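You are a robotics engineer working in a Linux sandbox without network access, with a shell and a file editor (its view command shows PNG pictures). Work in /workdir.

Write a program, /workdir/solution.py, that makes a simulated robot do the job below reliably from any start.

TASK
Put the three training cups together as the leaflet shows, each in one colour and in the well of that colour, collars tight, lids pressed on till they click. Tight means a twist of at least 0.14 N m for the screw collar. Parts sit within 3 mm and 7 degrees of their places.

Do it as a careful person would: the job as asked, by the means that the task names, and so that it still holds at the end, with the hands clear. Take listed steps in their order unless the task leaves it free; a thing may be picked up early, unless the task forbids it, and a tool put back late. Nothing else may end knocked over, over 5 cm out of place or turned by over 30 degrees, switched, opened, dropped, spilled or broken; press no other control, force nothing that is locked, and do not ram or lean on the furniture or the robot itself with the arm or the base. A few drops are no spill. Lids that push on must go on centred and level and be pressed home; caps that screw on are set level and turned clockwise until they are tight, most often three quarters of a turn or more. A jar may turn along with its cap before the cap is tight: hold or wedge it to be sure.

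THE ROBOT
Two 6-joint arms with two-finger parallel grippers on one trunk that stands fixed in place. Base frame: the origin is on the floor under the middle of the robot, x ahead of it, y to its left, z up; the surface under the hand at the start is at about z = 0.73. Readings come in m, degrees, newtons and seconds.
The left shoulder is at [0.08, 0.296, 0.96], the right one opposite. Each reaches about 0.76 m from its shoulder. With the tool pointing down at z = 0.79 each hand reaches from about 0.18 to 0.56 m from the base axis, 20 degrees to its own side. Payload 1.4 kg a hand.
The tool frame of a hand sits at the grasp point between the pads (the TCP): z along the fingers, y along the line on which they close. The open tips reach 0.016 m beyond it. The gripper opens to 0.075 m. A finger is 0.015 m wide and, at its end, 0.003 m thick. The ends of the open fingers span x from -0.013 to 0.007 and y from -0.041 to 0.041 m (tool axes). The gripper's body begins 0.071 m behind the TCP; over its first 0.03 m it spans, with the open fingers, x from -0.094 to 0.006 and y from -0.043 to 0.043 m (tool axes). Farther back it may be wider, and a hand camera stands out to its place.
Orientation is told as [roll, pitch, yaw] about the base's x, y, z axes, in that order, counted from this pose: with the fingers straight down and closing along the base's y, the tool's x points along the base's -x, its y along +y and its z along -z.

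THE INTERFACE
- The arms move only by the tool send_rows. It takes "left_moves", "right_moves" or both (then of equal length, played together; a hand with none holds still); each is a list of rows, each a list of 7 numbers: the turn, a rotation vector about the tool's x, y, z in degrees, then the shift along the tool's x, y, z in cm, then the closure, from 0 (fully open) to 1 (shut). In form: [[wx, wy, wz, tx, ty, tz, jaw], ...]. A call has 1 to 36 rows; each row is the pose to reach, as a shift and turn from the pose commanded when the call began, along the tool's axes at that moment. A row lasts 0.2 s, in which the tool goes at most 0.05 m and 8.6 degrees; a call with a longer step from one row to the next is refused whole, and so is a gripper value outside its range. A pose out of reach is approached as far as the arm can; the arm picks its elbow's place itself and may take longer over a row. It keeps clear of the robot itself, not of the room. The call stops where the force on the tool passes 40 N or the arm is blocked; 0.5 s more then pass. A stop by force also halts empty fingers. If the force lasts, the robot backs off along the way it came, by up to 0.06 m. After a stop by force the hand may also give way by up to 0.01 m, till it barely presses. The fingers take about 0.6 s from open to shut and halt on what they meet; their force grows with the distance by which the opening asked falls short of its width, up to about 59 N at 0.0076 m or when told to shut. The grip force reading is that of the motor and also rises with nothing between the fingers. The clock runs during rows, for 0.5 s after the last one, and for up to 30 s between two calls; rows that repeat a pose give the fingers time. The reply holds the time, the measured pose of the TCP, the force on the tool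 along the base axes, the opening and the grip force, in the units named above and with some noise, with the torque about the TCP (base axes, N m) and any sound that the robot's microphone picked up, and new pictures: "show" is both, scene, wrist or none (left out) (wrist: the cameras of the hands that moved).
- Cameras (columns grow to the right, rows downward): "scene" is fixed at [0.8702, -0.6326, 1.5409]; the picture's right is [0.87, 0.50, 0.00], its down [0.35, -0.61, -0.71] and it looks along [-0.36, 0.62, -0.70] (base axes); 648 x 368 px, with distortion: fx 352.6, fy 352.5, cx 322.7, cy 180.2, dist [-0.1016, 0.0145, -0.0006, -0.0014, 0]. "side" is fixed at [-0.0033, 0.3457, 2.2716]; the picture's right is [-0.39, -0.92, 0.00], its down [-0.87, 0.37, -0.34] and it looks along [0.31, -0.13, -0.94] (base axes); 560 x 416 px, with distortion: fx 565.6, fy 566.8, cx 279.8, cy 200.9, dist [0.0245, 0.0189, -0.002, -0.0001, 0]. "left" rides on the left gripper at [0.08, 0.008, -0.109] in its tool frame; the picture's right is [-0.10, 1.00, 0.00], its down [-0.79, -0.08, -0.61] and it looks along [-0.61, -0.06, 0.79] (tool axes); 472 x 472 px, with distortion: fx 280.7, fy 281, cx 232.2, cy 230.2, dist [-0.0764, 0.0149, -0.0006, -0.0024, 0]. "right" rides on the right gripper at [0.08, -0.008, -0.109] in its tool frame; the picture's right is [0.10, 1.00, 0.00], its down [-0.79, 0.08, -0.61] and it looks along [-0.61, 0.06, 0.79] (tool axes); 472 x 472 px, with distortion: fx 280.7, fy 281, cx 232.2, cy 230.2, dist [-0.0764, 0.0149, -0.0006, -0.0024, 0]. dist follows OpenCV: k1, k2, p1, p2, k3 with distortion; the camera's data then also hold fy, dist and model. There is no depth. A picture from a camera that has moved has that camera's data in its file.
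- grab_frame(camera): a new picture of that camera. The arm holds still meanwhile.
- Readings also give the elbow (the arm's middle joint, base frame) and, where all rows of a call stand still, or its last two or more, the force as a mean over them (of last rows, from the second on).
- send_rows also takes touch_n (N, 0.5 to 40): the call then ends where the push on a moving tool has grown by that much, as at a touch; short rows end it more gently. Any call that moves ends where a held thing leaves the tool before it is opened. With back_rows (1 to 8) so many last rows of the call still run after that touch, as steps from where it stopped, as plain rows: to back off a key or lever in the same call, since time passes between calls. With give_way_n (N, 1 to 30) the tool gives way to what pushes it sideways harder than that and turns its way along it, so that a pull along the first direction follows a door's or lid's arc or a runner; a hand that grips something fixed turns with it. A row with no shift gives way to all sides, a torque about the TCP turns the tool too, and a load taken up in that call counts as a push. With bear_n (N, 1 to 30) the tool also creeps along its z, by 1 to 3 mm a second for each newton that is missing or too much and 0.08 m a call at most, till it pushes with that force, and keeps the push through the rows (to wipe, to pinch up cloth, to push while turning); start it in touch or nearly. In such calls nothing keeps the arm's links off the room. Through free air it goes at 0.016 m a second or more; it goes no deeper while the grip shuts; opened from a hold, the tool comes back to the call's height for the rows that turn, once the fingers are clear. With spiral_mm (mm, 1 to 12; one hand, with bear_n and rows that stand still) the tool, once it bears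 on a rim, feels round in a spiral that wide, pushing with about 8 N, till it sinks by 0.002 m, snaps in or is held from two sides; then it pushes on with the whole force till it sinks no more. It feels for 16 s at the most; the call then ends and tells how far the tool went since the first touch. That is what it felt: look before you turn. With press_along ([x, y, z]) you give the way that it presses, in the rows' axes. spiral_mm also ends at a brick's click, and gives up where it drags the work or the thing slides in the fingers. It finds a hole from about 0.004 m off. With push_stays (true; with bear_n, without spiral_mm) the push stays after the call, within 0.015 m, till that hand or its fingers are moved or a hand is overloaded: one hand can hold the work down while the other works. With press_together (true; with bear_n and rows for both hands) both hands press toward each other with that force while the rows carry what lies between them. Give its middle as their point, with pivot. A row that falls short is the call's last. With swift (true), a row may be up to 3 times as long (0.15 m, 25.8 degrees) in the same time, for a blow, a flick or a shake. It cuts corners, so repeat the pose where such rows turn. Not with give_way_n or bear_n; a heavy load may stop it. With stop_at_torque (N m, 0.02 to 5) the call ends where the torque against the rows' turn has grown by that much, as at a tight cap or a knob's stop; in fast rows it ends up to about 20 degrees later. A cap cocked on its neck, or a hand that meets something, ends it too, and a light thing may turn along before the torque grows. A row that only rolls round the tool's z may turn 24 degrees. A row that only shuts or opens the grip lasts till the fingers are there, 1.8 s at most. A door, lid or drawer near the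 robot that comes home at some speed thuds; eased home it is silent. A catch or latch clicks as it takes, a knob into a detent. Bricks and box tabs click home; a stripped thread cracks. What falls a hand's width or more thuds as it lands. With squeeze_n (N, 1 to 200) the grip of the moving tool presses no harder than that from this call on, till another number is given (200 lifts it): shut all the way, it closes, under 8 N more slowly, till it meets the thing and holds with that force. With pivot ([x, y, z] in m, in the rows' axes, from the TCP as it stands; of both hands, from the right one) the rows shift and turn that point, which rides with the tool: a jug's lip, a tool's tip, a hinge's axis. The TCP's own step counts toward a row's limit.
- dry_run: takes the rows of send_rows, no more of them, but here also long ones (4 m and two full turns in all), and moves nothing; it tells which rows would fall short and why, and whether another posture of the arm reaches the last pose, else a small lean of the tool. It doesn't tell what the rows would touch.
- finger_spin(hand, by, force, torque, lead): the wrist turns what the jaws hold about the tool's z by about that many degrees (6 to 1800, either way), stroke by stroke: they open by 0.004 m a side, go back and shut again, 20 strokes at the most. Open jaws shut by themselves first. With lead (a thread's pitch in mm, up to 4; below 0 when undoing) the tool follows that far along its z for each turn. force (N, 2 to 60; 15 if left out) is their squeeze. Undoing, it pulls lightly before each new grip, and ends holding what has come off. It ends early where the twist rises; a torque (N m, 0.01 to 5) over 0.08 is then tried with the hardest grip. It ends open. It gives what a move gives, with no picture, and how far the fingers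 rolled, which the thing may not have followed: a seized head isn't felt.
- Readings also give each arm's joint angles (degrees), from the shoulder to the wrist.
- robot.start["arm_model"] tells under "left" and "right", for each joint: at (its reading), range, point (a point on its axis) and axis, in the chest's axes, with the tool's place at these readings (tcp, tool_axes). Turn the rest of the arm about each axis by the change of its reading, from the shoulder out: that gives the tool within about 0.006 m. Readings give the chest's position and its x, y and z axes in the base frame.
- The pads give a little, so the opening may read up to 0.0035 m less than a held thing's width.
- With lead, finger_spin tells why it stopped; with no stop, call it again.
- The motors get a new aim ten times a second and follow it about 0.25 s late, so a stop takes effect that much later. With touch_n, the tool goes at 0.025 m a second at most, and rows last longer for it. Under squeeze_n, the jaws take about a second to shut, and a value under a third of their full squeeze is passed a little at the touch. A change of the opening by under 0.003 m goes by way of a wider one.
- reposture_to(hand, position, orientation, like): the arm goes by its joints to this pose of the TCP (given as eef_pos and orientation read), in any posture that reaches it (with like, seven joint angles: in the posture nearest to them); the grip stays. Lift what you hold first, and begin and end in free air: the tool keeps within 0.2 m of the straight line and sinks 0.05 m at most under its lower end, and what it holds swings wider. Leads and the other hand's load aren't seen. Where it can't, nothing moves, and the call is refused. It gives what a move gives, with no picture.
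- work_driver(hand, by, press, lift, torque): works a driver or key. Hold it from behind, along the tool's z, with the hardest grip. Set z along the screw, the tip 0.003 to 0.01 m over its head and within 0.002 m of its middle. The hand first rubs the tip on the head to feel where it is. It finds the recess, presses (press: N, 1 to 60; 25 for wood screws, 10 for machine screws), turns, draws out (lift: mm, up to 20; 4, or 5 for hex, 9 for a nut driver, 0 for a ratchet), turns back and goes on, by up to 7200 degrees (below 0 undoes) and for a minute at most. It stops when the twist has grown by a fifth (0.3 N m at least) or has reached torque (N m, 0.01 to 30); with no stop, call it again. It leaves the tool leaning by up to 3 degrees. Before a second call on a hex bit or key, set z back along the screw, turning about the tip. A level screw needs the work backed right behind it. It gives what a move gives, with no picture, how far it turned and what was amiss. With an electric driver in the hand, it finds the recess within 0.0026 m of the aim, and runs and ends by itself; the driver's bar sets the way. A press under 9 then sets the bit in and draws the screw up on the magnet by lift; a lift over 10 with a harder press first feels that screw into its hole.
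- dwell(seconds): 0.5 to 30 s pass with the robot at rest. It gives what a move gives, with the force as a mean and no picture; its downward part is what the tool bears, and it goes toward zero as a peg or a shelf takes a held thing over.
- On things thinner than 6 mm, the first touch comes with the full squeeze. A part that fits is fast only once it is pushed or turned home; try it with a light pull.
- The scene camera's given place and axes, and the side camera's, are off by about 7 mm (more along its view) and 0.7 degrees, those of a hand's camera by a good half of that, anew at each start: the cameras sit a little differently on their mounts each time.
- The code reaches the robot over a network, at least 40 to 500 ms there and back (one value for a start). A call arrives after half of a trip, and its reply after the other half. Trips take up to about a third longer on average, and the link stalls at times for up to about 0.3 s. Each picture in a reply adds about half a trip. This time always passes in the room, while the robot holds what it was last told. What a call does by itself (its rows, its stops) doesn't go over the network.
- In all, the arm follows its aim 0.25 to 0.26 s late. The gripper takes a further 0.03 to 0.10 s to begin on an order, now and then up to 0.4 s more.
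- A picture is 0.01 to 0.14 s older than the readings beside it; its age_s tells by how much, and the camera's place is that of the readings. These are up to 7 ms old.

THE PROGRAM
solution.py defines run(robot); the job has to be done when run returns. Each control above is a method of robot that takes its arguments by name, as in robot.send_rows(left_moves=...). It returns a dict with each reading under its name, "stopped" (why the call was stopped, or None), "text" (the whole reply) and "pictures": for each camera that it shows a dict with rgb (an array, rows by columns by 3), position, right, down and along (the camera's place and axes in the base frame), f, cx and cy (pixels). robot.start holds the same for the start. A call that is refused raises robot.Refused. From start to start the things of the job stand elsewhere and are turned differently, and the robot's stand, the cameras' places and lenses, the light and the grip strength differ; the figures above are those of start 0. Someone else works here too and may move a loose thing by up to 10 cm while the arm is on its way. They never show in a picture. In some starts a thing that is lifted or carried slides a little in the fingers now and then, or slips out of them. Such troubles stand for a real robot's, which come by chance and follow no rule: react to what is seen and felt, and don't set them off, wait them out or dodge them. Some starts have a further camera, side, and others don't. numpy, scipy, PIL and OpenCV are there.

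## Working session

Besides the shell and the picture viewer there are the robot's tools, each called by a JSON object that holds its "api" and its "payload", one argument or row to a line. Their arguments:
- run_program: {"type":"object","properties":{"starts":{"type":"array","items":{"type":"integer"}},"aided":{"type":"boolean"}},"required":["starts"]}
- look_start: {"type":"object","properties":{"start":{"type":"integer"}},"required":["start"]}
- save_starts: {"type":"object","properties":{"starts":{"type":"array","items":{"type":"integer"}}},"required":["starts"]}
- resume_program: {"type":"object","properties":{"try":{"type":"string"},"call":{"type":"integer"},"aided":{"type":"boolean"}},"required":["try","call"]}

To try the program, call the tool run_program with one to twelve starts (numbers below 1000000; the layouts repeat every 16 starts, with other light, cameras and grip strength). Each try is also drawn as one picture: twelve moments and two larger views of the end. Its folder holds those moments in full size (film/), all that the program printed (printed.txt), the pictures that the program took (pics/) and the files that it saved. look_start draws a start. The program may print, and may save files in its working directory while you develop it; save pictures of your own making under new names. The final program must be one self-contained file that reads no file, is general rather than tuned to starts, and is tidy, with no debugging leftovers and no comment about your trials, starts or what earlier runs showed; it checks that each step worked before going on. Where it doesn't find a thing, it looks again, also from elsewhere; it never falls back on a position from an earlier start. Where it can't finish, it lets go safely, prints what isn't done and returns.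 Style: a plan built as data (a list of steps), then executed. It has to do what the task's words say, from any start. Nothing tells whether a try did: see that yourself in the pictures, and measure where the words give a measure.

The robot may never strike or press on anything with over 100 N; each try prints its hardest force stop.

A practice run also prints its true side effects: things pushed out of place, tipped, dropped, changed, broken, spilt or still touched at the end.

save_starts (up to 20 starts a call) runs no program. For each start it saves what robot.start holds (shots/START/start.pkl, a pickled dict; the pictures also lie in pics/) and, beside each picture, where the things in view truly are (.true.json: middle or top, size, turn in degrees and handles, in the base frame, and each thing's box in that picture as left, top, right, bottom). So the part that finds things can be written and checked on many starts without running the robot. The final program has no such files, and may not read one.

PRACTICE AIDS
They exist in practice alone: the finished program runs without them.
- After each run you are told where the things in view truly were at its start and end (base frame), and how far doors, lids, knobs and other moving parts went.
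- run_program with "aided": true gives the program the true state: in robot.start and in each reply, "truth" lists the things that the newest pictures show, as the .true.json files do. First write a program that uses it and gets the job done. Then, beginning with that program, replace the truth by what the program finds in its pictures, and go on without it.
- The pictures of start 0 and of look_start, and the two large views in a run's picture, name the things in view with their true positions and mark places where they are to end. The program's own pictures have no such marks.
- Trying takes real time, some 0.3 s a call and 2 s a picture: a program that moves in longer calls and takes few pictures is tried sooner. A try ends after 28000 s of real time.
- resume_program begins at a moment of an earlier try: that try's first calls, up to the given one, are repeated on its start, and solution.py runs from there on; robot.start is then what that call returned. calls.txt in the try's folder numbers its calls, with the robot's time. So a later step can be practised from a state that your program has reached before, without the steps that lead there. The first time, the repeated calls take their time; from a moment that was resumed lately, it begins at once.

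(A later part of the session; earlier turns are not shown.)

```bash
cd /workdir; ls; cat solution.py; cat dev/ins.py; cat dev/wrap.py
```

```text
G.pkl
__pycache__
arm_start0_left.pkl
arm_start0_right.pkl
arm_start10_left.pkl
arm_start10_right.pkl
arm_start13_left.pkl
arm_start13_right.pkl
arm_start3_left.pkl
arm_start3_right.pkl
b1.py
build.sh
c1.py
c2.py
cams.pkl
close_023_start0.pk
close_023_start3.pk
cups.py
cups_024.py
cups_026.py
dev
dt_004_start0_left.pkl
dt_004_start0_right.pkl
dt_004_start10_left.pkl
dt_004_start10_right.pkl
dt_004_start13_left.pkl
dt_004_start13_right.pkl
dt_004_start3_left.pkl
dt_004_start3_right.pkl
e1.py
ed.py
f1.py
f2.py
fing.pkl
h1.py
h2.py
h3.py
kin0.py
lab
lk.py
lp.py
mont.py
mv.py
o1.txt
o2.txt
pg.py
pg2.py
pics
pix.npy
rl.py
rt.py
runs
rv.py
s1.py
s10.py
s11.py
s12.py
s13.py
s14.py
s15.py
s16.py
s17.py
s18.py
s19.py
s2.py
s20.py
s21.py
s22.py
s23.py
s24.py
s3.py
s4.py
s5.py
s6.py
s7.py
s8.py
s9.py
sc.py
shots
sl.py
so.py
sol.sh
solution.py
sq.sh
src
src_ctx6
start0
t1.py
t10.py
t11.py
t2.py
t3.py
t4.py
t5.py
t6.py
t7.py
t8.py
t9.py
tr.py
tt.py
tv.py
v
vo.py
zv.py
import sys
sys.path.insert(0,'/workdir/dev')
import wrap,ins
def run(robot): wrap.main(robot,only=[0,2,3],after=ins.after)
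import wrap,random
from wrap import *
H0=[(12,3,12),(-1.5,3,12),(-2.5,-2.5,12),(-4.5,-2,5),(-7,0,0)]
H2=[(12,2,12),(-1.5,2,12),(-1.5,-6,12),(-4,-5,5),(-7,-3,0),(-7,0,0)]
H5=[(12,2,12),(0,2,12),(-2,-3,12),(-4,-5,6),(-7,-4,0),(-7,0,0)]
def trial(job,arm,colour,name):
    w=job.world;p=arm.held;seat=SEATS['spout']
    turned=spin(heading_of(p.pose)-heading_of(job.seat('spout',colour)))
    pl=Planner(w,p,job.base('spout',colour))
    place=pl.placing(job.goals('spout',colour),arm.width+LET_GO,.03)
    if place is None: say('RES',name,colour,'noplace');return
    turned=spin(heading_of(place)-heading_of(job.seat('spout',colour)))
    tg=lambda:job.seat('spout',colour)@turned
    hand=lambda q:q@inverse(w.grip)
    above=lambda h,d=np.zeros(3):shift(*(d+h*UP))@tg()
    rad=unit((tg()[:3,3]-shoulder(arm.side))*(1,1,0));ny=np.array([0,-1.,0])
    low,H={'base':(ny,H0),'pull':(ny,H2),'radpull':(-rad,H2),'radslant':(-rad,H5),'far':(np.array([1.,0,0]),H0),'level':(rad*0,None)}[name]
    def way():
        if H is None:
            c=[above(seat.entry+7*MM),above(seat.entry-2*MM)]
            c+=[above(seat.entry-(2+k/8)*MM,(2+k/3)*MM*np.array([math.cos(k*math.pi/3),math.sin(k*math.pi/3),0])-(1+k/12)*MM*rad) for k in range(12)]
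            return c+[above(-MM,-2*MM*rad),above(-MM)]
        return [nudge(above(seat.entry+h*MM),np.r_[-a*MM*low,t*DEG*cross(UP,low)]) for h,a,t in H]
    if not np.isfinite(pl.hold_cost(arm.side,hand(way()[2])[None],arm.width,.01)[0]): say('RES',name,colour,'unreach');return
    arm.travel(hand(shift(z=.015)@way()[0]));arm.look()
    job.line_up(arm,lambda:way()[0],1.8*MM)
    g0=w.grip;ps=way()[1:]
    if H is None:
        rows=[arm.command]+[arm.command_for(hand(q)) for q in ps]
        arm.creep(hand(ps[0]),pace=2.5*MM,free=False)
        arm.move(paced(rows[1:],2.5*MM,2.5*DEG));arm.creep(hand(ps[-1]),pace=2.5*MM,free=False)
    else: arm.creep(*map(hand,ps),pace=2.5*MM,free=False)
    e=arm.error(hand(ps[-1]));z0=e[2];servo=''
    if e[2]<-4.5*MM:
        side=e[:3]*(1,1,0)
        arm.creep(hand(above(MM,1.5*side)),hand(above(-MM,1.5*side)),hand(above(-MM)),pace=2.5*MM,free=False)
        servo='servo'+f1(arm.error(hand(ps[-1]))[:3])
    arm.look();t=truth_of(p);sw=offset(w.grip,g0)
    say('RES',name,colour,'lean%.0f'%(math.acos(-arm.pose[2,2])/DEG),'d%.3f'%joints(arm.side,arm.reading)[1],f1(e[:3]),servo,'z%.1f T%s'%(t['centre'][2]*1000,t['tilt']) if t else '?','sw%.1f'%(np.linalg.norm(sw[3:])/DEG))
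    if t and t['centre'][2]<.8605 and np.linalg.norm(offset(w.grip,w.hold.grip)[3:])>7*DEG:
        job.let_go(arm);w.attach(p,job.base('spout',colour),tg(),spread(1.5*MM,1.5*MM,2*DEG,5*DEG));arm.look();return
    arm.creep(hand(above(seat.entry+16*MM)))
def take(job,p,b):
    w=job.world;o=grasps('spout');pl=Planner(w,p)
    pitch=np.arccos(-o.pose[:,2,2])/DEG
    c=pl.grasp_costs('spout',p.pose,LIFT,(np.abs(pitch-b)<6)&(o.pose[:,2,0]<0)&(o.width<.02))[1]
    if not np.isfinite(c.min()): return False
    k,s=np.unravel_index(c.argmin(),c.shape);g=Grasp(*(col[k] for col in o));g=g._replace(pose=symmetries('spout')[s]@g.pose)
    job.pick(p,'right',g);return w.held is p
def after(job):
    w=job.world;rng=random.Random(int(abs(w.holder.pose[0,3])*1e7))
    C.SQUEEZE=rng.choice([15,35]);b=rng.choice([30,30,40]);say('RES squeeze',C.SQUEEZE,'b',b)
    sp=sorted([p for p in w.parts if p.kind=='spout' and p.pose is not None],key=lambda p:tilt_of(p.pose))
    arm=job.arms['right'];p=None;n=0;names=['base','pull','radpull','radslant','far','level']
    for rep in range(3):
      for colour in (TEAL,YELLOW):
        rng.shuffle(names)
        for name in names:
          try:
            if not arm.held:
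                for q in ([p] if p and p.pose is not None else [])+sp:
                    if q.pose is not None and (take(job,q,b) or q.pose is not None and take(job,q,b)): p=q;break
                else: return
            wrap.EXTRA[:]=[p,job.base('spout',colour)]
            trial(job,arm,colour,name)
          except Trouble as e: say('RES trouble',e);job.recover()
"""dev wrapper: traces cups.py, saves snapshots for resume"""
import sys,os,time,pickle,re,traceback,builtins,json
os.environ['OMP_NUM_THREADS']=os.environ['OPENBLAS_NUM_THREADS']='1'
sys.path.insert(0,'/workdir')
import numpy as np,cv2
cv2.setNumThreads(1)
import cups as C
from cups import *
KIND={'training cup':'cup','handle ring':'ring','drinking spout':'spout','screw collar':'collar','cup lid':'lid','cup holder':'holder'}
MID={'cup':.049,'ring':-.0245,'spout':.019,'collar':.0125,'lid':.0175,'holder':.0135}
def mid(p): return p.pose[:3,3]+p.pose[:3,2]*MID[p.kind]
def f1(a,k=1000): return '['+' '.join('%.1f'%(v*k) for v in a)+']'
class Rob:
    def __init__(s,r,n=0): s.r=r;s.start=r.start;s.Refused=r.Refused;s.n=n;s.last=r.start;s.log=open('log.pk','wb')
    def send_rows(s,**k):
        r=s.r.send_rows(**k);s.n+=1;s.last=r
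        q={a:b for a,b in r.items() if a!='pictures'};q['pictures']={c:{a:b for a,b in p.items() if a!='rgb'} for c,p in r.get('pictures',{}).items()}
        pickle.dump((s.n,k,q),s.log);s.log.flush()
        ex=[l for l in r['text'].split('\n') if not re.match(r'(left_|right_|chest|time_s|taken|stops so far|truth|(left|right) joints allow)',l)]
        if ex: say('   !!',*ex)
        return r
    def reposture_to(s,**k):
        try: r=s.r.reposture_to(**k)
        except s.Refused as e: s.n+=1;say('   !! regain refused',e);raise
        s.n+=1;s.last=dict(r,truth=s.last.get('truth',[]));say('    regain',r['stopped']);return r
F=None;R=None;T0=time.time()
def say(*a): builtins.print(R.n,'%.0fs'%R.last['time_s'],*a,file=F,flush=True)
def truth_of(p):
    c=[t for t in R.last.get('truth',[]) if KIND.get(t['name'])==p.kind]
    if not c or p.pose is None: return None
    t=min(c,key=lambda t:np.linalg.norm(mid(p)-t['centre']))
    return t if np.linalg.norm(mid(p)-t['centre'])<.03 else None
def show(p):
    if p.pose is None: return f'{p} LOST'
    t=truth_of(p)
    return f"{p} {f1(p.pose[:3,3])} t{tilt_of(p.pose)/DEG:.1f} h{heading_of(p.pose)/DEG:.0f} "+('q%.2f/%d'%(p.seen.quality,p.seen.count) if p.seen else 'UNSEEN')+(f" err{f1(mid(p)-t['centre'])} T{t['tilt']} Y{t['yaw']}" if t else '')
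FOCUS=[];EXTRA=[]
def patch(cls,name,pre=None,post=None):
    f=getattr(cls,name)
    def g(*a,**k):
        if pre: pre(*a,**k)
        r=f(*a,**k)
        if post: post(r,*a,**k)
        return r
    setattr(cls,name,g)
def desc(side,M):
    q,d=joints(side,M);return f'{side[0]} {f1(M[:3,3])} q{np.round(q[3:]/DEG).astype(int)} d{d:.3f} lean{math.acos(-M[2,2])/DEG:.0f}'
def focus(job):
    out=[]
    for k in EXTRA or FOCUS:
        p=k if isinstance(k,Part) else job.world.holder if k[0]=='holder' else job.chosen.get(k)
        if p: out.append(p)
    return out
def install(job):
    w=job.world;old={}
    def obs_pre(s,v):
        old.clear();old.update({p:p.pose is not None and p.middle for p in s.parts})
        if SAVE: pickle.dump(s,open('w/%04d_%s.pk'%(R.n,v.side),'wb'))
    def obs_post(r,s,v):
        ch=[('+' if old[p] is False else '-' if p.pose is None else '~')+str(p) for p in s.parts if (old[p] is False)!=(p.pose is None) or p.pose is not None and p is not s.held and np.linalg.norm(p.middle-old[p])>.012]
        say('  look',v.side[0],*ch,'|',' | '.join(show(p) for p in focus(job)),*(['grip',f1(offset(s.grip,s.hold.grip)[:3]),f1(offset(s.grip,s.hold.grip)[3:],1/DEG),'w%.1f'%(v.opening*1000)] if s.held else []))
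    patch(World,'observe',obs_pre,obs_post)
    for nm in ('transfer','slanted'): patch(Planner,nm,None,lambda r,s,p,*a,nm=nm,**k:say(' NOPLAN',show(p)) if r is None else say(' plan',nm[0],show(p),desc(r.side,p.pose@r.grasp.pose),'b%.0f w%.0f c%.1f'%(math.acos(-r.grasp.pose[2,2])/DEG,r.grasp.width*1000,r.cost),'->',r.rest is not None and f1(r.rest[:3,3])))
    patch(Planner,'placing',None,lambda r,s,*a:say(' placing',None if r is None else desc(w.hold.side,r@inverse(w.grip))))
    patch(Planner,'stroke',None,lambda r,s,*a:say(' stroke',r[0],f1(r[1:],1/DEG)))
    patch(Arm,'creep',None,lambda r,s,*p,**k:say('    creep',*k,f1(s.error(p[-1])[:3]),f1(s.error(p[-1])[3:],1/DEG),'F',s.reply[s.side+'_contact_force']))
    patch(Arm,'travel',None,lambda r,s,p:say('    travel',desc(s.side,p),f1(s.error(p)[:3])))
    patch(Arm,'close',None,lambda r,s,*a:say('    closed %.1f'%(s.width*1000)))
    patch(Job,'twist',None,lambda r,s,arm,h,a,b,f,**k:say('   twist %.2f %.2f F%d'%(a,b,f),k,bool(r)))
    patch(Job,'recover',lambda s:say('PRINT recover',repr(sys.exc_info()[1])[:0] if 0 else '',sys.exc_info()[1]) if EXTRA else 0)
    patch(Job,'let_go',lambda s,arm:say('    let go'))
    patch(Job,'advance',lambda s,p,c=None:(EXTRA.clear(),c is None and (EXTRA.append(p),say('PRINT moving away',p))));patch(Job,'put_aside',lambda s,*a:say('PRINT put aside',s.world.held))
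SAVE=True
def main(robot,resume=None,stop=None,only=None,after=None):
    global F,R,FOCUS
    F=open('out.txt','w');R=Rob(robot);os.makedirs('w',exist_ok=True)
    C.print=lambda *a:(say('PRINT',*a),sys.exc_info()[0] not in (None,Trouble) and traceback.print_exc(file=F))
    job=Job(R);first=0
    if resume:
        first,R.n,w,arms,ch=pickle.load(open(resume,'rb'));job.world=w;job.chosen=ch
        for s,d in arms.items(): job.arms[s].__dict__.update(d,world=w,reply=robot.start)
    install(job);att=Job.attempt;steps=[s for st in C.PLAN for s in st]
    def attempt(j,step):
        i=steps.index(step) if step in steps else 99
        if i<first or stop and i>=stop or only and i not in only: return True
        pickle.dump((i,R.n,j.world,{s:{k:v for k,v in a.__dict__.items() if k not in('robot','world','reply')} for s,a in j.arms.items()},j.chosen),open('w/step%02d_%d.pk'%(i,R.n),'wb'))
        a=step.arguments;c=step.colour;EXTRA.clear()
        FOCUS[:]=[] if c is None else [(a[0],c),(SEATS[a[0]].base,c)] if len(a)==2 else [('collar',c),('ring',c),('cup',c)] if 'screw' in step.text else [('lid',c),('collar',c)]+[('ring',c)]*('check' in step.text)
        say('=====',i,step.text,'real %.0f cpu %.0f'%(time.time()-T0,time.process_time()));r=att(j,step)
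        if i==0:
            for p in j.world.parts: say('   ',show(p))
        return r
    Job.attempt=attempt;C.Job=type('J',(),{'__new__':lambda *a:job})
    try:
        C.run(R)
        if after: after(job)
    except Exception: traceback.print_exc(file=F)
    say('END real %.0f cpu %.0f'%(time.time()-T0,time.process_time()))
    for p in job.world.parts: say('   ',show(p))
```

```bash
cd /workdir; cat src/p6_exec.py
```

```text
# ---------------------------------------------------------------- one arm

MAX_ROWS = 36
DITHER = np.array([0.6, 1.4, -1.2, 1.0, 0.9, 0.8]) * DEG
USUAL_LAG = np.array([0, -0.1, -0.2, -0.2, 0, 0]) * DEG
FULL_SQUEEZE = 200


def paced(path, reach, swing):
    """Rows along a path, each at most `reach` and `swing` long, that start and end gently."""
    steps = [offset(b, a) for a, b in zip(path, path[1:])]
    marks = np.cumsum([0] + [max(np.linalg.norm(step[:3]) / reach, np.linalg.norm(step[3:]) / swing, 1e-6)
                             for step in steps])
    counts = np.arange(math.ceil(marks[-1]) + 3) + 1
    speeds = np.minimum(np.minimum(counts, counts[::-1]), 3)
    places = np.interp(marks[-1] * np.cumsum(speeds) / speeds.sum(), marks, np.arange(len(path)))
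    return [nudge(path[i], (place - i) * steps[i]) for place in places for i in [min(int(place), len(steps) - 1)]]


class Arm:
    """Moves one hand. Poses are true ones; commands are in the terms of the arm's readings."""

    def __init__(self, robot, world, side):
        self.robot, self.world, self.side = robot, world, side
        self.reply = robot.start
        self.command, self.opening = self.reading, FULL_OPENING
        self.lag, self.learning_rate = USUAL_LAG.copy(), 0.25
        self.parked = self.adrift = False

    @property
    def reading(self):
        return tool_reading(self.reply, self.side)

    @property
    def pose(self):
        return self.world.true_pose(self.side, self.reading)

    @property
    def width(self):
        return self.reply[self.side + "_gripper_width"]

    @property
    def held(self):
        return self.world.held if self.world.held and self.world.hold.side == self.side else None

    def send(self, commands, **options):
        """Run through the commands; gives the reason if a stop ended that early."""
        self.parked = False
        while len(commands):
            rows = []
            for step in inverse(self.command) @ np.array(commands[:MAX_ROWS]):
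                rotation = turn_vector(step[:3, :3]) / DEG
                if np.linalg.norm(rotation) > 150:
                    break
                rows.append([*rotation.tolist(), *(100 * step[:3, 3]).tolist(), float(1 - self.opening / FULL_OPENING)])
            self.reply = self.robot.send_rows(**{self.side + "_moves": rows}, **options)
            stop = self.reply["stopped"] or ("out of reach" in self.reply["text"] and "a pose was out of reach")
            self.command, commands = self.reading if stop else commands[len(rows) - 1], commands[len(rows):]
            self.adrift |= bool(stop)
            part = self.held
            if part and (self.width < 1.5 * MM or self.reply[self.side + "_grip_force"] < 4):
                part.pose = self.pose @ self.world.grip
                self.world.lose(part)
                raise Trouble(f"the {part} slipped out of the fingers")
            if stop:
                return stop
        return None

    def move(self, commands):
        stop = self.send(commands)
        if stop:
            raise Trouble(f"the {self.side} arm did not get through: {stop}")

    def regain(self):
        """After a stop the command is only roughly known: set it anew, in free air."""
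        if self.adrift:
            command = within_reach(self.side, self.command)
            angles = Rotation.from_matrix(command[:3, :3] @ POINTING_DOWN).as_euler("xyz", degrees=True)
            with contextlib.suppress(self.robot.Refused):
                self.reply = self.robot.reposture_to(
                    hand=self.side, position=command[:3, 3].tolist(), orientation=angles.tolist(),
                    like=list(self.reply[self.side + "_joint angles"]))
                self.command, self.adrift, self.learning_rate = command, bool(self.reply["stopped"]), 0.8

    def command_for(self, pose):
        reading = within_reach(self.side, self.world.reading_for(self.side, pose))
        return chain(self.side, joints(self.side, reading)[0] + self.lag)[0]

    def travel(self, pose):
        """Go to the pose through free air."""
        self.regain()
        points = hand_points(round(self.width, 3))
        if self.held:
            points = np.r_[points, carry(self.world.grip, self.held.shape.cloud[::5])]
        path = Planner(self.world).route(self.side, self.command, self.command_for(pose), points)
        self.move([*paced(path, 0.025 if self.held else 0.04, 7.5 * DEG), path[-1]])
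        self.regain()

    def glide(self, pose):
        self.move(paced([self.command, self.command_for(pose)], 0.012, 4 * DEG))

    def creep(self, *poses, pace=7 * MM, free=True):
        """Go slowly through the poses, shaking the joints a little so that friction does not hold them back."""
        corners = [self.command, *map(self.command_for, poses)]
        rows = [row for leg in zip(corners, corners[1:]) for row in paced(leg, pace, 2.5 * DEG)]
        path = joints(self.side, np.array(rows))[0]
        sizes = [1] * (len(path) - 2) + list(np.linspace(1, 0, 7))
        self.move([chain(self.side, path[min(i + 1, len(path) - 1)] + (-1) ** i * size * DITHER)[0]
                   for i, size in enumerate(sizes)])
        behind = path[-1] - joints(self.side, self.reading)[0]
        if free and not self.adrift and np.abs(behind - self.lag).max() < 1.5 * DEG:
            self.lag += self.learning_rate * (behind - self.lag)
            self.learning_rate = max(0.6 * self.learning_rate, 0.25)

    def error(self, pose, point=(0, 0, 0)):
        """The step that is left to the pose, at a point of the tool."""
        return offset(pose @ shift(*point), self.pose @ shift(*point))

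    def settle(self, pose, tolerance=1.5 * MM):
        """Come to rest at the pose; its height counts half."""
        for _ in range(5):
            if np.linalg.norm(self.error(pose)[:3] * (1, 1, 0.5)) < tolerance:
                return
            self.creep(pose)
        if np.linalg.norm(self.error(pose)[:3]) > 6 * MM:
            raise Trouble(f"something is in the way of the {self.side} hand")

    def view(self):
        self.send([self.command], show="wrist")
        return View(self.reply, self.side)

    def look(self):
        self.world.observe(self.view())

    def open(self, opening):
        opening = min(opening, FULL_OPENING)
        if self.held:
            self.world.held = None
        if opening != self.opening:
            self.opening = opening
            self.send([self.command] * 2)

    def close(self, squeeze, width):
        """Grip a thing of the given width."""
        self.opening = 0.0
        self.send([self.command] * 2, squeeze_n=squeeze)
        if not -4.5 * MM < self.width - width < 3 * MM:
            raise Trouble(f"the {self.side} hand did not get the grip it meant to")

    def back_off(self):
        """Draw the fingers back along their own length."""
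        self.glide(self.pose @ shift(z=-STANDOFF))

    def rise(self, height):
        self.glide(shift(z=height + 4 * MM) @ self.pose)

    def park(self):
        if not self.parked:
            sign = SIDES[self.side]
            self.travel(frame(hand_axes(sign * 45 * DEG, 10 * DEG), (0.28, sign * 0.52, 0.98)))
            self.parked = True


# ---------------------------------------------------------------- the job

# For each part: what it sits on, its height over the cup's bottom when set on, how deep it
# then is in or over its base, how far above that it is clear of everything on the cup, and
# whether it is hooked over (1) or into (-1) its base.
Seat = namedtuple("Seat", "base height entry clear hook")
SEATS = {
    "cup": Seat("holder", 0.0, 19.6 * MM, 20 * MM, -1),
    "ring": Seat("cup", 80 * MM, 18 * MM, 18 * MM, 1),
    "spout": Seat("cup", 91.8 * MM, 6 * MM, 7 * MM, -1),
    "collar": Seat("cup", 91 * MM, 7 * MM, 39 * MM, 0),
    "lid": Seat("collar", 109.5 * MM, 2 * MM, 21 * MM, 0),
}
# A close fit is begun tipped, the low side hooked over the rim (or into it) first:
# height over the rim, shift toward the low side, tilt.
HOOKING = np.array([(12, 3, 12), (-1.5, 3, 12), (-2.5, -2.5, 12), (-4.5, -2, 5), (-7, 0, 0)]) * (MM, MM, DEG)
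HOME_HEIGHTS = {"collar": 84.5 * MM, "lid": 103.5 * MM}
COLLAR_GRIP, LID_GRIP = 99.5 * MM, 124 * MM
SQUEEZE = 15
TRIES_IN_A_ROW, TRIES_IN_ALL = 3, 9
TIGHT_TORQUE = 0.16

SURVEY = {"left": [(0.48, 0.05), (0.64, 0.12), (0.62, 0.36), (0.42, 0.44), (0.36, 0.24)],
          "right": [(0.48, 0.0), (0.66, -0.1), (0.64, -0.33), (0.5, -0.47), (0.38, -0.34), (0.36, -0.12)]}


def clear_height(part):
    """How far a part has to be lifted to be clear of its seat, or of its neighbours on the table."""
    return max(SEATS[part.kind].clear + 0.01, 0.03)


def alike(a, b, distance, angle):
    step = offset(a, b)
    return np.linalg.norm(step[:3]) < distance and np.linalg.norm(step[3:]) < angle


class Job:
    def __init__(self, robot):
        self.robot, self.world = robot, World()
        self.arms = {side: Arm(robot, self.world, side) for side in SIDES}
        self.chosen = {(part.kind, part.colour): part for part in self.world.parts if part.colour != WHITE}
        self.tries = Counter()

    def arm(self, side):
        """The arm, once the other one is out of its way."""
        for other in self.arms.values():
            if other.side != side:
                other.park()
        return self.arms[side]

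    # ------------------------------------------------------------ finding things

    def face(self, side, point, distance=0.3, swing=0.0):
        """Bring the hand's camera to bear on a point; gives the arm, or None if it cannot."""
        pose = Planner(self.world).vantage(side, point, distance, swing)
        if pose is None:
            return None
        arm = self.arm(side)
        arm.travel(pose)
        if not arm.held:
            arm.open(FULL_OPENING)
        return arm

    def look_at(self, point, distance=0.3, swing=0.0):
        for side in sorted(SIDES, key=lambda side: -SIDES[side] * point[1] + 0.08 * self.arms[side].parked):
            arm = self.face(side, point, distance, -SIDES[side] * swing)
            if arm:
                return arm.look()

    def survey(self):
        """Look over the whole table, with the fingers in the pictures telling how each camera sits."""
        for side, places in SURVEY.items():
            arms = (self.face(side, np.array([*place, BOARD_Z]), 0.32) for place in places)
            views = [arm.view() for arm in arms if arm] + [View(self.robot.start, side)]
            self.world.mounts[side] = steady_mount(views)
            for view in views:
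                self.world.observe(view)
        self.search(self.world.holder)
        self.world.surveyed = True
        for part in self.world.missing():
            self.search(part, rounds=1, needed=False)

    def search(self, part, rounds=3, needed=True):
        """Look from more places until the part is found, first where it last was."""
        places = [np.array([*place, BOARD_Z]) for places in SURVEY.values() for place in places]
        if part.last_place is not None:
            near = np.r_[part.last_place[:2], BOARD_Z]
            places = sorted([near, *places], key=lambda place: np.linalg.norm(place - near))
        for distance, swing in ((0.29, 25 * DEG), (0.26, -25 * DEG), (0.22, 0))[:rounds]:
            for place in places:
                if part.pose is None:
                    self.look_at(place, distance, swing)
        if part.pose is None and needed:
            raise Trouble(f"the {part} is nowhere to be seen")

    # ------------------------------------------------------------ seats

    def base(self, kind, colour):
        return self.world.holder if kind == "cup" else self.chosen[SEATS[kind].base, colour]

    def seat(self, kind, colour):
        """Where the part rests when it is set on; a ring's handles then lie across the holder."""
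        world, base = self.world, self.base(kind, colour)
        self.search(base)
        if kind == "cup":
            return world.well(colour)
        height = self.chosen["cup", colour].pose[2, 3] + SEATS[kind].height
        over = base.pose[:3, 3] + base.pose[:3, 2] * (height - base.pose[2, 3])
        holder = world.board if world.holder.pose is None else world.holder.pose
        return shift(*over) @ spin(heading_of(holder) + math.pi / 2)

    def sits(self, part, colour):
        """Whether the part is level and at its seat."""
        gap = part.pose[:3, 3] - self.seat(part.kind, colour)[:3, 3]
        play = 4 * MM if part.kind in ("spout", "lid") else 3 * MM
        return (np.linalg.norm(gap[:2]) < play and -8 * MM * (part.kind in HOME_HEIGHTS) - 2.5 * MM < gap[2] < 2.5 * MM
                and tilt_of(part.pose) < 6 * DEG)

    def skew(self, colour):
        """How far the ring's handles are turned from lying across the holder."""
        return wrapped(heading_of(self.chosen["ring", colour].pose) - heading_of(self.seat("ring", colour)), math.pi)

    def note_fitted(self, part, colour):
        """A part that sits is level, and as near the middle of its base as its play allows."""
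        seat = self.seat(part.kind, colour)
        home = part.kind in HOME_HEIGHTS
        pose = shift(*seat[:2, 3], part.pose[2, 3] if home else seat[2, 3]) @ spin(heading_of(part.pose))
        play = 1.2 * MM if part.kind == "spout" else 0.6 * MM
        doubt = spread(play, MM if home else 0.3 * MM, 0.3 * DEG, 2 * DEG)
        self.world.attach(part, self.base(part.kind, colour), pose, doubt)
        part.fitted = True

    def disturb(self, colour):
        """Work on a cup may shift it in its well, and the holder on the board."""
        world = self.world
        fitted = [part for part in world.loose() if part.fitted or part is world.holder]
        world.jostle(fitted, spread(0.5 * MM, 0, 0, 0.2 * DEG))
        world.jostle([part for (_, tint), part in self.chosen.items() if tint == colour and part in fitted],
                     spread(0.5 * MM, 0, 0.1 * DEG, 0))

    def goals(self, kind, colour):
        """(pose, cost) of the ways to set a part on; a ring may have to be turned in a second go."""
        seat = self.world.well(colour) @ shift(z=SEATS[kind].height) @ spin(math.pi / 2)
        if kind != "ring":
            return [(seat, 0)]
        return [(seat @ spin(angle * DEG), abs(angle) / 30 if abs(angle) < 20 else 4)
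                for angle in sorted(range(-90, 90, 15), key=abs)]

    # ------------------------------------------------------------ moving parts

    def pick(self, part, side, grasp):
        """Take the part, unless a close look shows that it is not where it was thought to be."""
        arm, planned = self.arm(side), part.pose @ grasp.pose
        arm.open(grasp.opening)
        arm.travel(planned @ shift(z=-STANDOFF))
        arm.look()
        if not part.seen:
            self.world.lose(part)
        if not part.seen or not alike(part.pose @ grasp.pose, planned, 8 * MM, 10 * DEG):
            return
        hand = part.pose @ grasp.pose
< truncated lines 327-380 >
...d)[1:]) and (seat.entry < 0.01 or sinks(above(-MM))):
                return
            arm.creep(hand(above(seat.entry + 9 * MM)))
            world.jostle([base], spread(0.7 * MM, 0, 0, 0))
        raise Trouble(f"the {part} would not go on")

    def let_go(self, arm):
        arm.open(arm.width + LET_GO + 2 * MM)
        arm.back_off()

    def put_down(self, arm, place):
        """Put the held part on the table, to take it again with another grasp."""
        part = arm.held
        arm.travel(shift(z=LIFT) @ place @ inverse(self.world.grip))
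        arm.look()
        arm.creep(shift(z=-MM) @ place @ inverse(self.world.grip), free=False)
        pose = arm.pose @ self.world.grip
        self.let_go(arm)
        self.world.put(part, *self.world.at_rest(part.kind, pose))
        part.rest_tilts.append(round(tilt_of(place) / DEG))
        arm.look()

    def set_on(self, arm, colour, place):
        """Set the held part on its seat and look whether it sits."""
        part = arm.held
        turned = spin(heading_of(place) - heading_of(self.seat(part.kind, colour)))

        def target():
            return self.seat(part.kind, colour) @ turned

        self.insert(arm, self.base(part.kind, colour), target)
        self.let_go(arm)
        self.disturb(colour)
        self.world.attach(part, self.base(part.kind, colour), target(), spread(1.5 * MM, 1.5 * MM, 2 * DEG, 5 * DEG))
        arm.look()

    def deliver(self, arm, colour, rest):
        """Bring the held part to the rest that was planned, or else to its seat if the grasp allows that."""
        part, place = arm.held, None
        planner = Planner(self.world, part)
        if rest is not None:
            place = planner.placing([(rest, 0)], arm.width + LET_GO, LIFT)
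        elif colour is not None:
            place = planner.placing(self.goals(part.kind, colour), arm.width + LET_GO, clear_height(part))
        if place is None:
            self.put_aside(arm)
        elif rest is None:
            self.set_on(arm, colour, place)
        else:
            self.put_down(arm, place)

    def put_aside(self, arm):
        """Put the held part down anywhere: in one of its usual lies, or else as it lay before."""
        planner, part = Planner(self.world, arm.held), arm.held
        lies = [(tilt, 12, 0 if usual else 6) for tilt, _, _, usual in LIES[part.kind]]
        for spot in planner.free_spots(part.kind):
            places = planner.rests(part, spot) + planner.rests(part, spot, lies, 12)
            place = planner.placing(places, arm.width + LET_GO, LIFT)
            if place is not None:
                return self.put_down(arm, place)
        self.put_down(arm, self.world.hold.taken_from)

    def in_the_way(self, part):
        """A loose neighbour that keeps the hands from the part and can itself be taken, or None."""
        world = self.world
        for other in sorted(world.loose(), key=lambda other: np.linalg.norm(other.middle - part.middle))[1:5]:
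            if (other is not world.holder and not other.fitted
                    and Planner(world, part, other).can_take(part.kind, part.pose)
                    and Planner(world, other).can_take(other.kind, other.pose)):
                return other
        return None

    def advance(self, part, colour=None):
        """Make one move toward getting the part onto the cup of a colour, or else to a handy place."""
        self.search(self.world.holder)
        planner = Planner(self.world, part)
        goals = self.goals(part.kind, YELLOW if colour is None else colour)
        transfer = planner.transfer(part, goals, clear_height(part), direct=colour is not None)
        blocker = not transfer and not planner.can_take(part.kind, part.pose) and self.in_the_way(part)
        if blocker:
            return self.advance(blocker)
        side, grasp, rest, _ = transfer or planner.slanted(part)
        self.pick(part, side, grasp)
        if part is self.world.held:
            self.deliver(self.arms[side], colour, rest)

    def shut_in(self, part):
        """Whether the part, as it lies or as it may tip over, is out of the hands' reach beside finished cups."""
        world, poses = self.world, [part.pose]
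        gone = [other for other in world.loose() if other.kind in ASSEMBLY[:ASSEMBLY.index(part.kind)]]
        cups = [(kind, self.goals(kind, colour)[0][0]) for kind in ("cup", "ring", "lid") for colour in CUP_COLOURS]
        on_peg = any(np.linalg.norm((peg - part.pose)[:2, 3]) < 0.015 for peg in world.pegs())
        if part.kind == "ring" and tilt_of(part.pose) < 20 * DEG and not on_peg:
            feet = shift(z=part.shape.handle[-1, 1])
            poses += [part.pose @ feet @ frame(turn((0, tilt * DEG, 0))) @ inverse(feet) for tilt in (65, -65)]
        planner = Planner(world, part, *gone, foreseen=cups)
        return not all(planner.can_take(part.kind, pose) for pose in poses)

    def empty_hands(self):
        for arm in self.arms.values():
            if arm.held:
                self.put_aside(arm)

    def choose_spout(self, colour):
        """The spout for a cup: one that is already on it, or else the nearest that is free."""
        seat = self.seat("spout", colour)[:3, 3]
        free = [part for part in self.world.parts if part.kind == "spout" and not part.fitted]
        self.chosen["spout", colour] = min(free, key=lambda part: np.inf if part.pose is None else
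                                           np.linalg.norm(part.middle - seat))

    # ------------------------------------------------------------ the steps

    def make_room(self):
        """Move the parts that would be shut in to handy places while the holder is still empty."""
        for part in self.world.parts:
            for _ in range(3):
                if part.kind in ASSEMBLY[1:] and part.pose is not None and self.shut_in(part):
                    try:
                        self.advance(part)
                    except Trouble:
                        self.recover()

    def fit(self, kind, colour):
        """Get a part to its seat."""
        for _ in range(8):
            if kind == "spout":
                self.choose_spout(colour)
            part = self.chosen[kind, colour]
            self.search(part)
            if part.seen and self.sits(part, colour) and (kind != "ring" or abs(self.skew(colour)) < 22 * DEG):
                return self.note_fitted(part, colour)
            self.advance(part, colour)
        raise Trouble(f"the {part} does not come to sit")

    def reach_round(self, part, colour, height, stroke):
        """Bring the open fingers round a part on its cup; gives the arm and its poses along a clockwise stroke."""
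        def seat():
            return shift(*part.pose[:2, 3], self.chosen["cup", colour].pose[2, 3] + height)

        side, pitch, first, last = Planner(self.world, part).stroke(seat(), stroke)

        def hand(share):
            return pinch_pose(seat(), first + share * (last - first), pitch, 9 * MM)

        arm = self.arm(side)
        arm.open(FULL_OPENING)
        arm.travel(hand(0) @ shift(z=-STANDOFF))
        arm.look()
        if not (part.seen and self.sits(part, colour)):
            raise Trouble(f"the {part} no longer sits on its cup")
        arm.creep(hand(0) @ shift(z=-STANDOFF), hand(0))
        return arm, hand, first - last

    def twist(self, arm, hand, start, end, force, **options):
        """Grip, press down with the force, turn from one share of the stroke to another and let go."""
        shares = np.linspace(start, end, 41)
        arm.settle(hand(start))
        arm.close(FULL_SQUEEZE, PINCHES["collar"][0].width * MM)
        path = [pressing(arm.side, arm.command_for(hand(share)), force) for share in shares]
        arm.move(paced([arm.command, path[0]], 0.015, 7 * DEG))
        stop = arm.send(paced(path, 0.03, 7 * DEG), **options)
        if not stop:
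            arm.move(paced([arm.command, arm.command_for(hand(end))], 0.015, 7 * DEG))
        arm.open(FULL_OPENING)
        return stop

    def swing(self, arm, hand, share, colour):
        """Turn the open fingers round the collar to a share of the stroke, and look."""
        arm.regain()
        shares = np.linspace(0, 1, 41)
        now = min(shares, key=lambda share: np.linalg.norm(arm.error(hand(share))[3:]))
        path = [arm.command_for(hand(between)) for between in np.linspace(now, share, 21)]
        arm.move(paced([arm.command, *path], 0.03, 7.5 * DEG))
        arm.creep(hand(share))
        self.disturb(colour)
        self.world.jostle([self.chosen["collar", colour]], spread(0.2 * MM, MM, 0, 0))
        self.world.find_heading(self.chosen["ring", colour], arm.view())

    def lack(self, part, colour):
        """How far the part is above where it ends when screwed or pressed home."""
        return part.pose[2, 3] - self.chosen["cup", colour].pose[2, 3] - HOME_HEIGHTS[part.kind]

    def screw(self, colour):
        """Turn the collar until it is down and so tight that the cup, pressed into its well, turns along."""
        collar, ring = self.chosen["collar", colour], self.chosen["ring", colour]
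        arm, hand, stroke = self.reach_round(collar, colour, COLLAR_GRIP, 120)
        force, felt = LIGHT_PRESS, False
        for count in range(math.ceil(1500 * DEG / stroke)):
            if count * stroke > 470 * DEG:
                force = FIRM_PRESS
            share = min(40 * DEG / stroke, 1) if felt else 1
            before = heading_of(ring.pose)
            stop = self.twist(arm, hand, 0, share, force, stop_at_torque=3 * TIGHT_TORQUE if felt else TIGHT_TORQUE)
            self.swing(arm, hand, 0, colour)
            along = 12 * DEG < (before - heading_of(ring.pose)) % math.pi < share * stroke + 20 * DEG
            resisted = force == FIRM_PRESS and (along or "torque" in str(stop))
            if felt and resisted and self.lack(collar, colour) < 2 * MM:
                break
            felt = resisted
            if along or stop:
                force = FIRM_PRESS
        else:
            raise Trouble(f"the {collar} does not come tight")
        self.square_up(arm, hand, stroke, colour)

    def square_up(self, arm, hand, stroke, colour):
        """Turn the whole cup by its collar until the handles lie across the holder, and leave it."""
        side_view = max(np.linspace(0, 1, 13), key=lambda share: abs(math.sin(heading_of(hand(share)))))
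        for _ in range(6):
            self.swing(arm, hand, side_view, colour)
            if abs(self.skew(colour)) < 3 * DEG:
                break
            share = np.clip(self.skew(colour) / stroke, -1, 1)
            start = np.clip(side_view, max(-share, 0), min(1 - share, 1))
            if start != side_view:
                self.swing(arm, hand, start, colour)
            self.twist(arm, hand, start, start + share, 0)
        arm.back_off()

    def press(self, colour):
        """Press the lid down until it clicks."""
        lid = self.chosen["lid", colour]
        arm, hand, _ = self.reach_round(lid, colour, LID_GRIP, 0)
        arm.settle(hand(0))
        arm.close(40, PINCHES["lid"][0].width * MM)
        rest, clicked = arm.command, False
        for force in (15, 22, 27, 32):
            if not clicked:
                arm.send(paced([arm.command, pressing(arm.side, rest, force)], 8 * MM, 4 * DEG))
                clicked = "snap" in arm.reply["text"] or "click" in arm.reply["text"]
        arm.move(paced([arm.command, arm.reading], 0.015, 7 * DEG))
        self.let_go(arm)
        self.world.attach(lid, self.base("lid", colour), lid.pose, spread(MM, 5 * MM, 2 * DEG, DEG))
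        arm.look()
        if not clicked and self.lack(lid, colour) > 2 * MM:
            raise Trouble(f"the {lid} did not click")

    def check(self, colour):
        """Look the finished cup over, and set its handles straight if they were brushed."""
        ring, collar, lid = (self.chosen[kind, colour] for kind in ("ring", "collar", "lid"))
        self.world.jostle([ring], spread(0, 0, 0, 5 * DEG))
        self.look_at(collar.middle, 0.24, 25 * DEG)
        if abs(self.skew(colour)) > 4 * DEG:
            self.square_up(*self.reach_round(lid, colour, COLLAR_GRIP, 120), colour)
        if abs(self.skew(colour)) > 6 * DEG or not self.sits(lid, colour):
            raise Trouble(f"the {COLOUR_NAMES[colour]} cup is not as it should be")

    # ------------------------------------------------------------ going through the plan

    def recover(self):
        """Get the hands empty and clear of whatever they were at."""
        for arm in self.arms.values():
                if arm.held:
                    arm.rise(clear_height(arm.held))
                    self.put_aside(arm)
                elif not arm.parked:
                    arm.open(max(arm.opening, arm.width + LET_GO))
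                    arm.back_off()

    def attempt(self, step):
        """Do a step, trying anew after a trouble; tells whether it got done."""
        for _ in range(min(TRIES_IN_A_ROW, TRIES_IN_ALL - self.tries[step])):
            self.tries[step] += 1
            try:
                self.empty_hands()
                step.action(self, *step.arguments)
                return True
            except Exception as trouble:
                print(f"{step.text}: {trouble}")
                self.recover()
        return False

    def work_through(self, steps):
        """Do the steps in order, but none on a cup that is held up; gives those that are left."""
        left = []
        for step in steps:
            held_up = step.colour is not None and step.colour in [other.colour for other in left]
            if held_up or not self.attempt(step):
                left.append(step)
        return left

    def withdraw(self):
        for arm in self.arms.values():
            arm.park()


Step = namedtuple("Step", "text action arguments colour")


def for_each_cup(*stages):
    return [Step(text.format(COLOUR_NAMES[colour]), action, (*arguments, colour), colour)
            for colour in CUP_COLOURS for text, action, *arguments in stages]


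PLAN = [
    [Step("look over the table", Job.survey, (), None), Step("make room round the holder", Job.make_room, (), None)],
    for_each_cup(("stand the {} cup in its well", Job.fit, "cup")),
    for_each_cup(("put the ring on the {} cup", Job.fit, "ring")),
    for_each_cup(("put a spout on the {} cup", Job.fit, "spout")),
    for_each_cup(("set the collar on the {} cup", Job.fit, "collar"), ("screw the {} collar tight", Job.screw)),
    for_each_cup(("set the lid on the {} cup", Job.fit, "lid"), ("press the {} lid till it clicks", Job.press)),
    for_each_cup(("check the {} cup", Job.check)),
    [Step("take the hands away", Job.withdraw, (), None)],
]


def run(robot):
    job, undone = Job(robot), []
    for stage in PLAN:
        undone = job.work_through(undone + stage)
    for step in undone:
        print("Not done:", step.text)
```

```bash
cd /workdir; sed -n 314,385p src/p6_exec.py
```

```text
    # ------------------------------------------------------------ moving parts

    def pick(self, part, side, grasp):
        """Take the part, unless a close look shows that it is not where it was thought to be."""
        arm, planned = self.arm(side), part.pose @ grasp.pose
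        arm.open(grasp.opening)
        arm.travel(planned @ shift(z=-STANDOFF))
        arm.look()
        if not part.seen:
            self.world.lose(part)
        if not part.seen or not alike(part.pose @ grasp.pose, planned, 8 * MM, 10 * DEG):
            return
        hand = part.pose @ grasp.pose
        arm.creep(hand @ shift(z=-STANDOFF), hand)
        arm.settle(hand)
        arm.close(SQUEEZE, grasp.width)
        slip = offset(inverse(arm.pose) @ hand, np.eye(4))
        square = frame(turn(math.asin(grasp.swivel[1]) * unit(cross((0, 1, 0), grasp.swivel))))
        grip = shift(slip[0], 0, slip[2]) @ at_pads(square) @ inverse(grasp.pose)
        self.world.take(part, Hold(side, grip, square[:3, :3] @ grasp.swivel, grasp.width, part.pose))
        arm.rise(clear_height(part))
        arm.look()

    def line_up(self, arm, place, tolerance):
        """Bring the held part to `place()` by sight."""
        part = arm.held
        for _ in range(3):
            arm.creep(place() @ inverse(self.world.grip))
            arm.look()
            if part.seen and np.linalg.norm(offset(place(), part.pose)[:2]) < tolerance:
                return
        if not part.seen:
            raise Trouble(f"the {part} is not to be seen in the fingers")

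    def insert(self, arm, base, target):
        """Lower the held part onto `target()`, its seat on the base."""
        world, part = self.world, arm.held
        seat = SEATS[part.kind]

        def hand(place):
            return place @ inverse(world.grip)

        def above(height, ahead=0.0):
            return shift(x=ahead, z=height) @ target()

        def way(low_side, ahead):
            """The poses from just over the rim to well inside it."""
            if not low_side:
                return [above(height, ahead) for height in (seat.entry + 7 * MM, max(seat.entry - 7 * MM, -MM))]
            return [nudge(above(seat.entry + height, ahead), low_side * np.r_[0, seat.hook * aside, 0, -tilt, 0, 0])
                    for height, aside, tilt in HOOKING]

        def sinks(*places):
            arm.creep(*map(hand, places), pace=2.5 * MM, free=False)
            return (arm.pose @ world.grip)[2, 3] - places[-1][2, 3] < 4 * MM

        planner = Planner(world, part, base)
        costs = {low_side: planner.hold_cost(arm.side, hand(way(low_side, 0)[2])[None], arm.width, 0.01)[0]
                 for low_side in (1, -1) if seat.hook}
        low_sides = [low_side for low_side in sorted(costs, key=costs.get) if np.isfinite(costs[low_side])] or [0]
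        arm.travel(hand(shift(z=seat.clear - seat.entry + 0.014) @ way(low_sides[0], 0)[0]))
        arm.look()
        if seat.clear > seat.entry + 0.01:
            self.line_up(arm, lambda: above(seat.clear + 7 * MM), 3 * MM)
        for ahead, low_side in zip((0, -2 * MM, 2 * MM, -3.5 * MM), low_sides * 4):
            self.line_up(arm, lambda: way(low_side, ahead)[0], 1.8 * MM)
            if sinks(*way(low_side, ahead)[1:]) and (seat.entry < 0.01 or sinks(above(-MM))):
                return
            arm.creep(hand(above(seat.entry + 9 * MM)))
            world.jostle([base], spread(0.7 * MM, 0, 0, 0))
        raise Trouble(f"the {part} would not go on")
```

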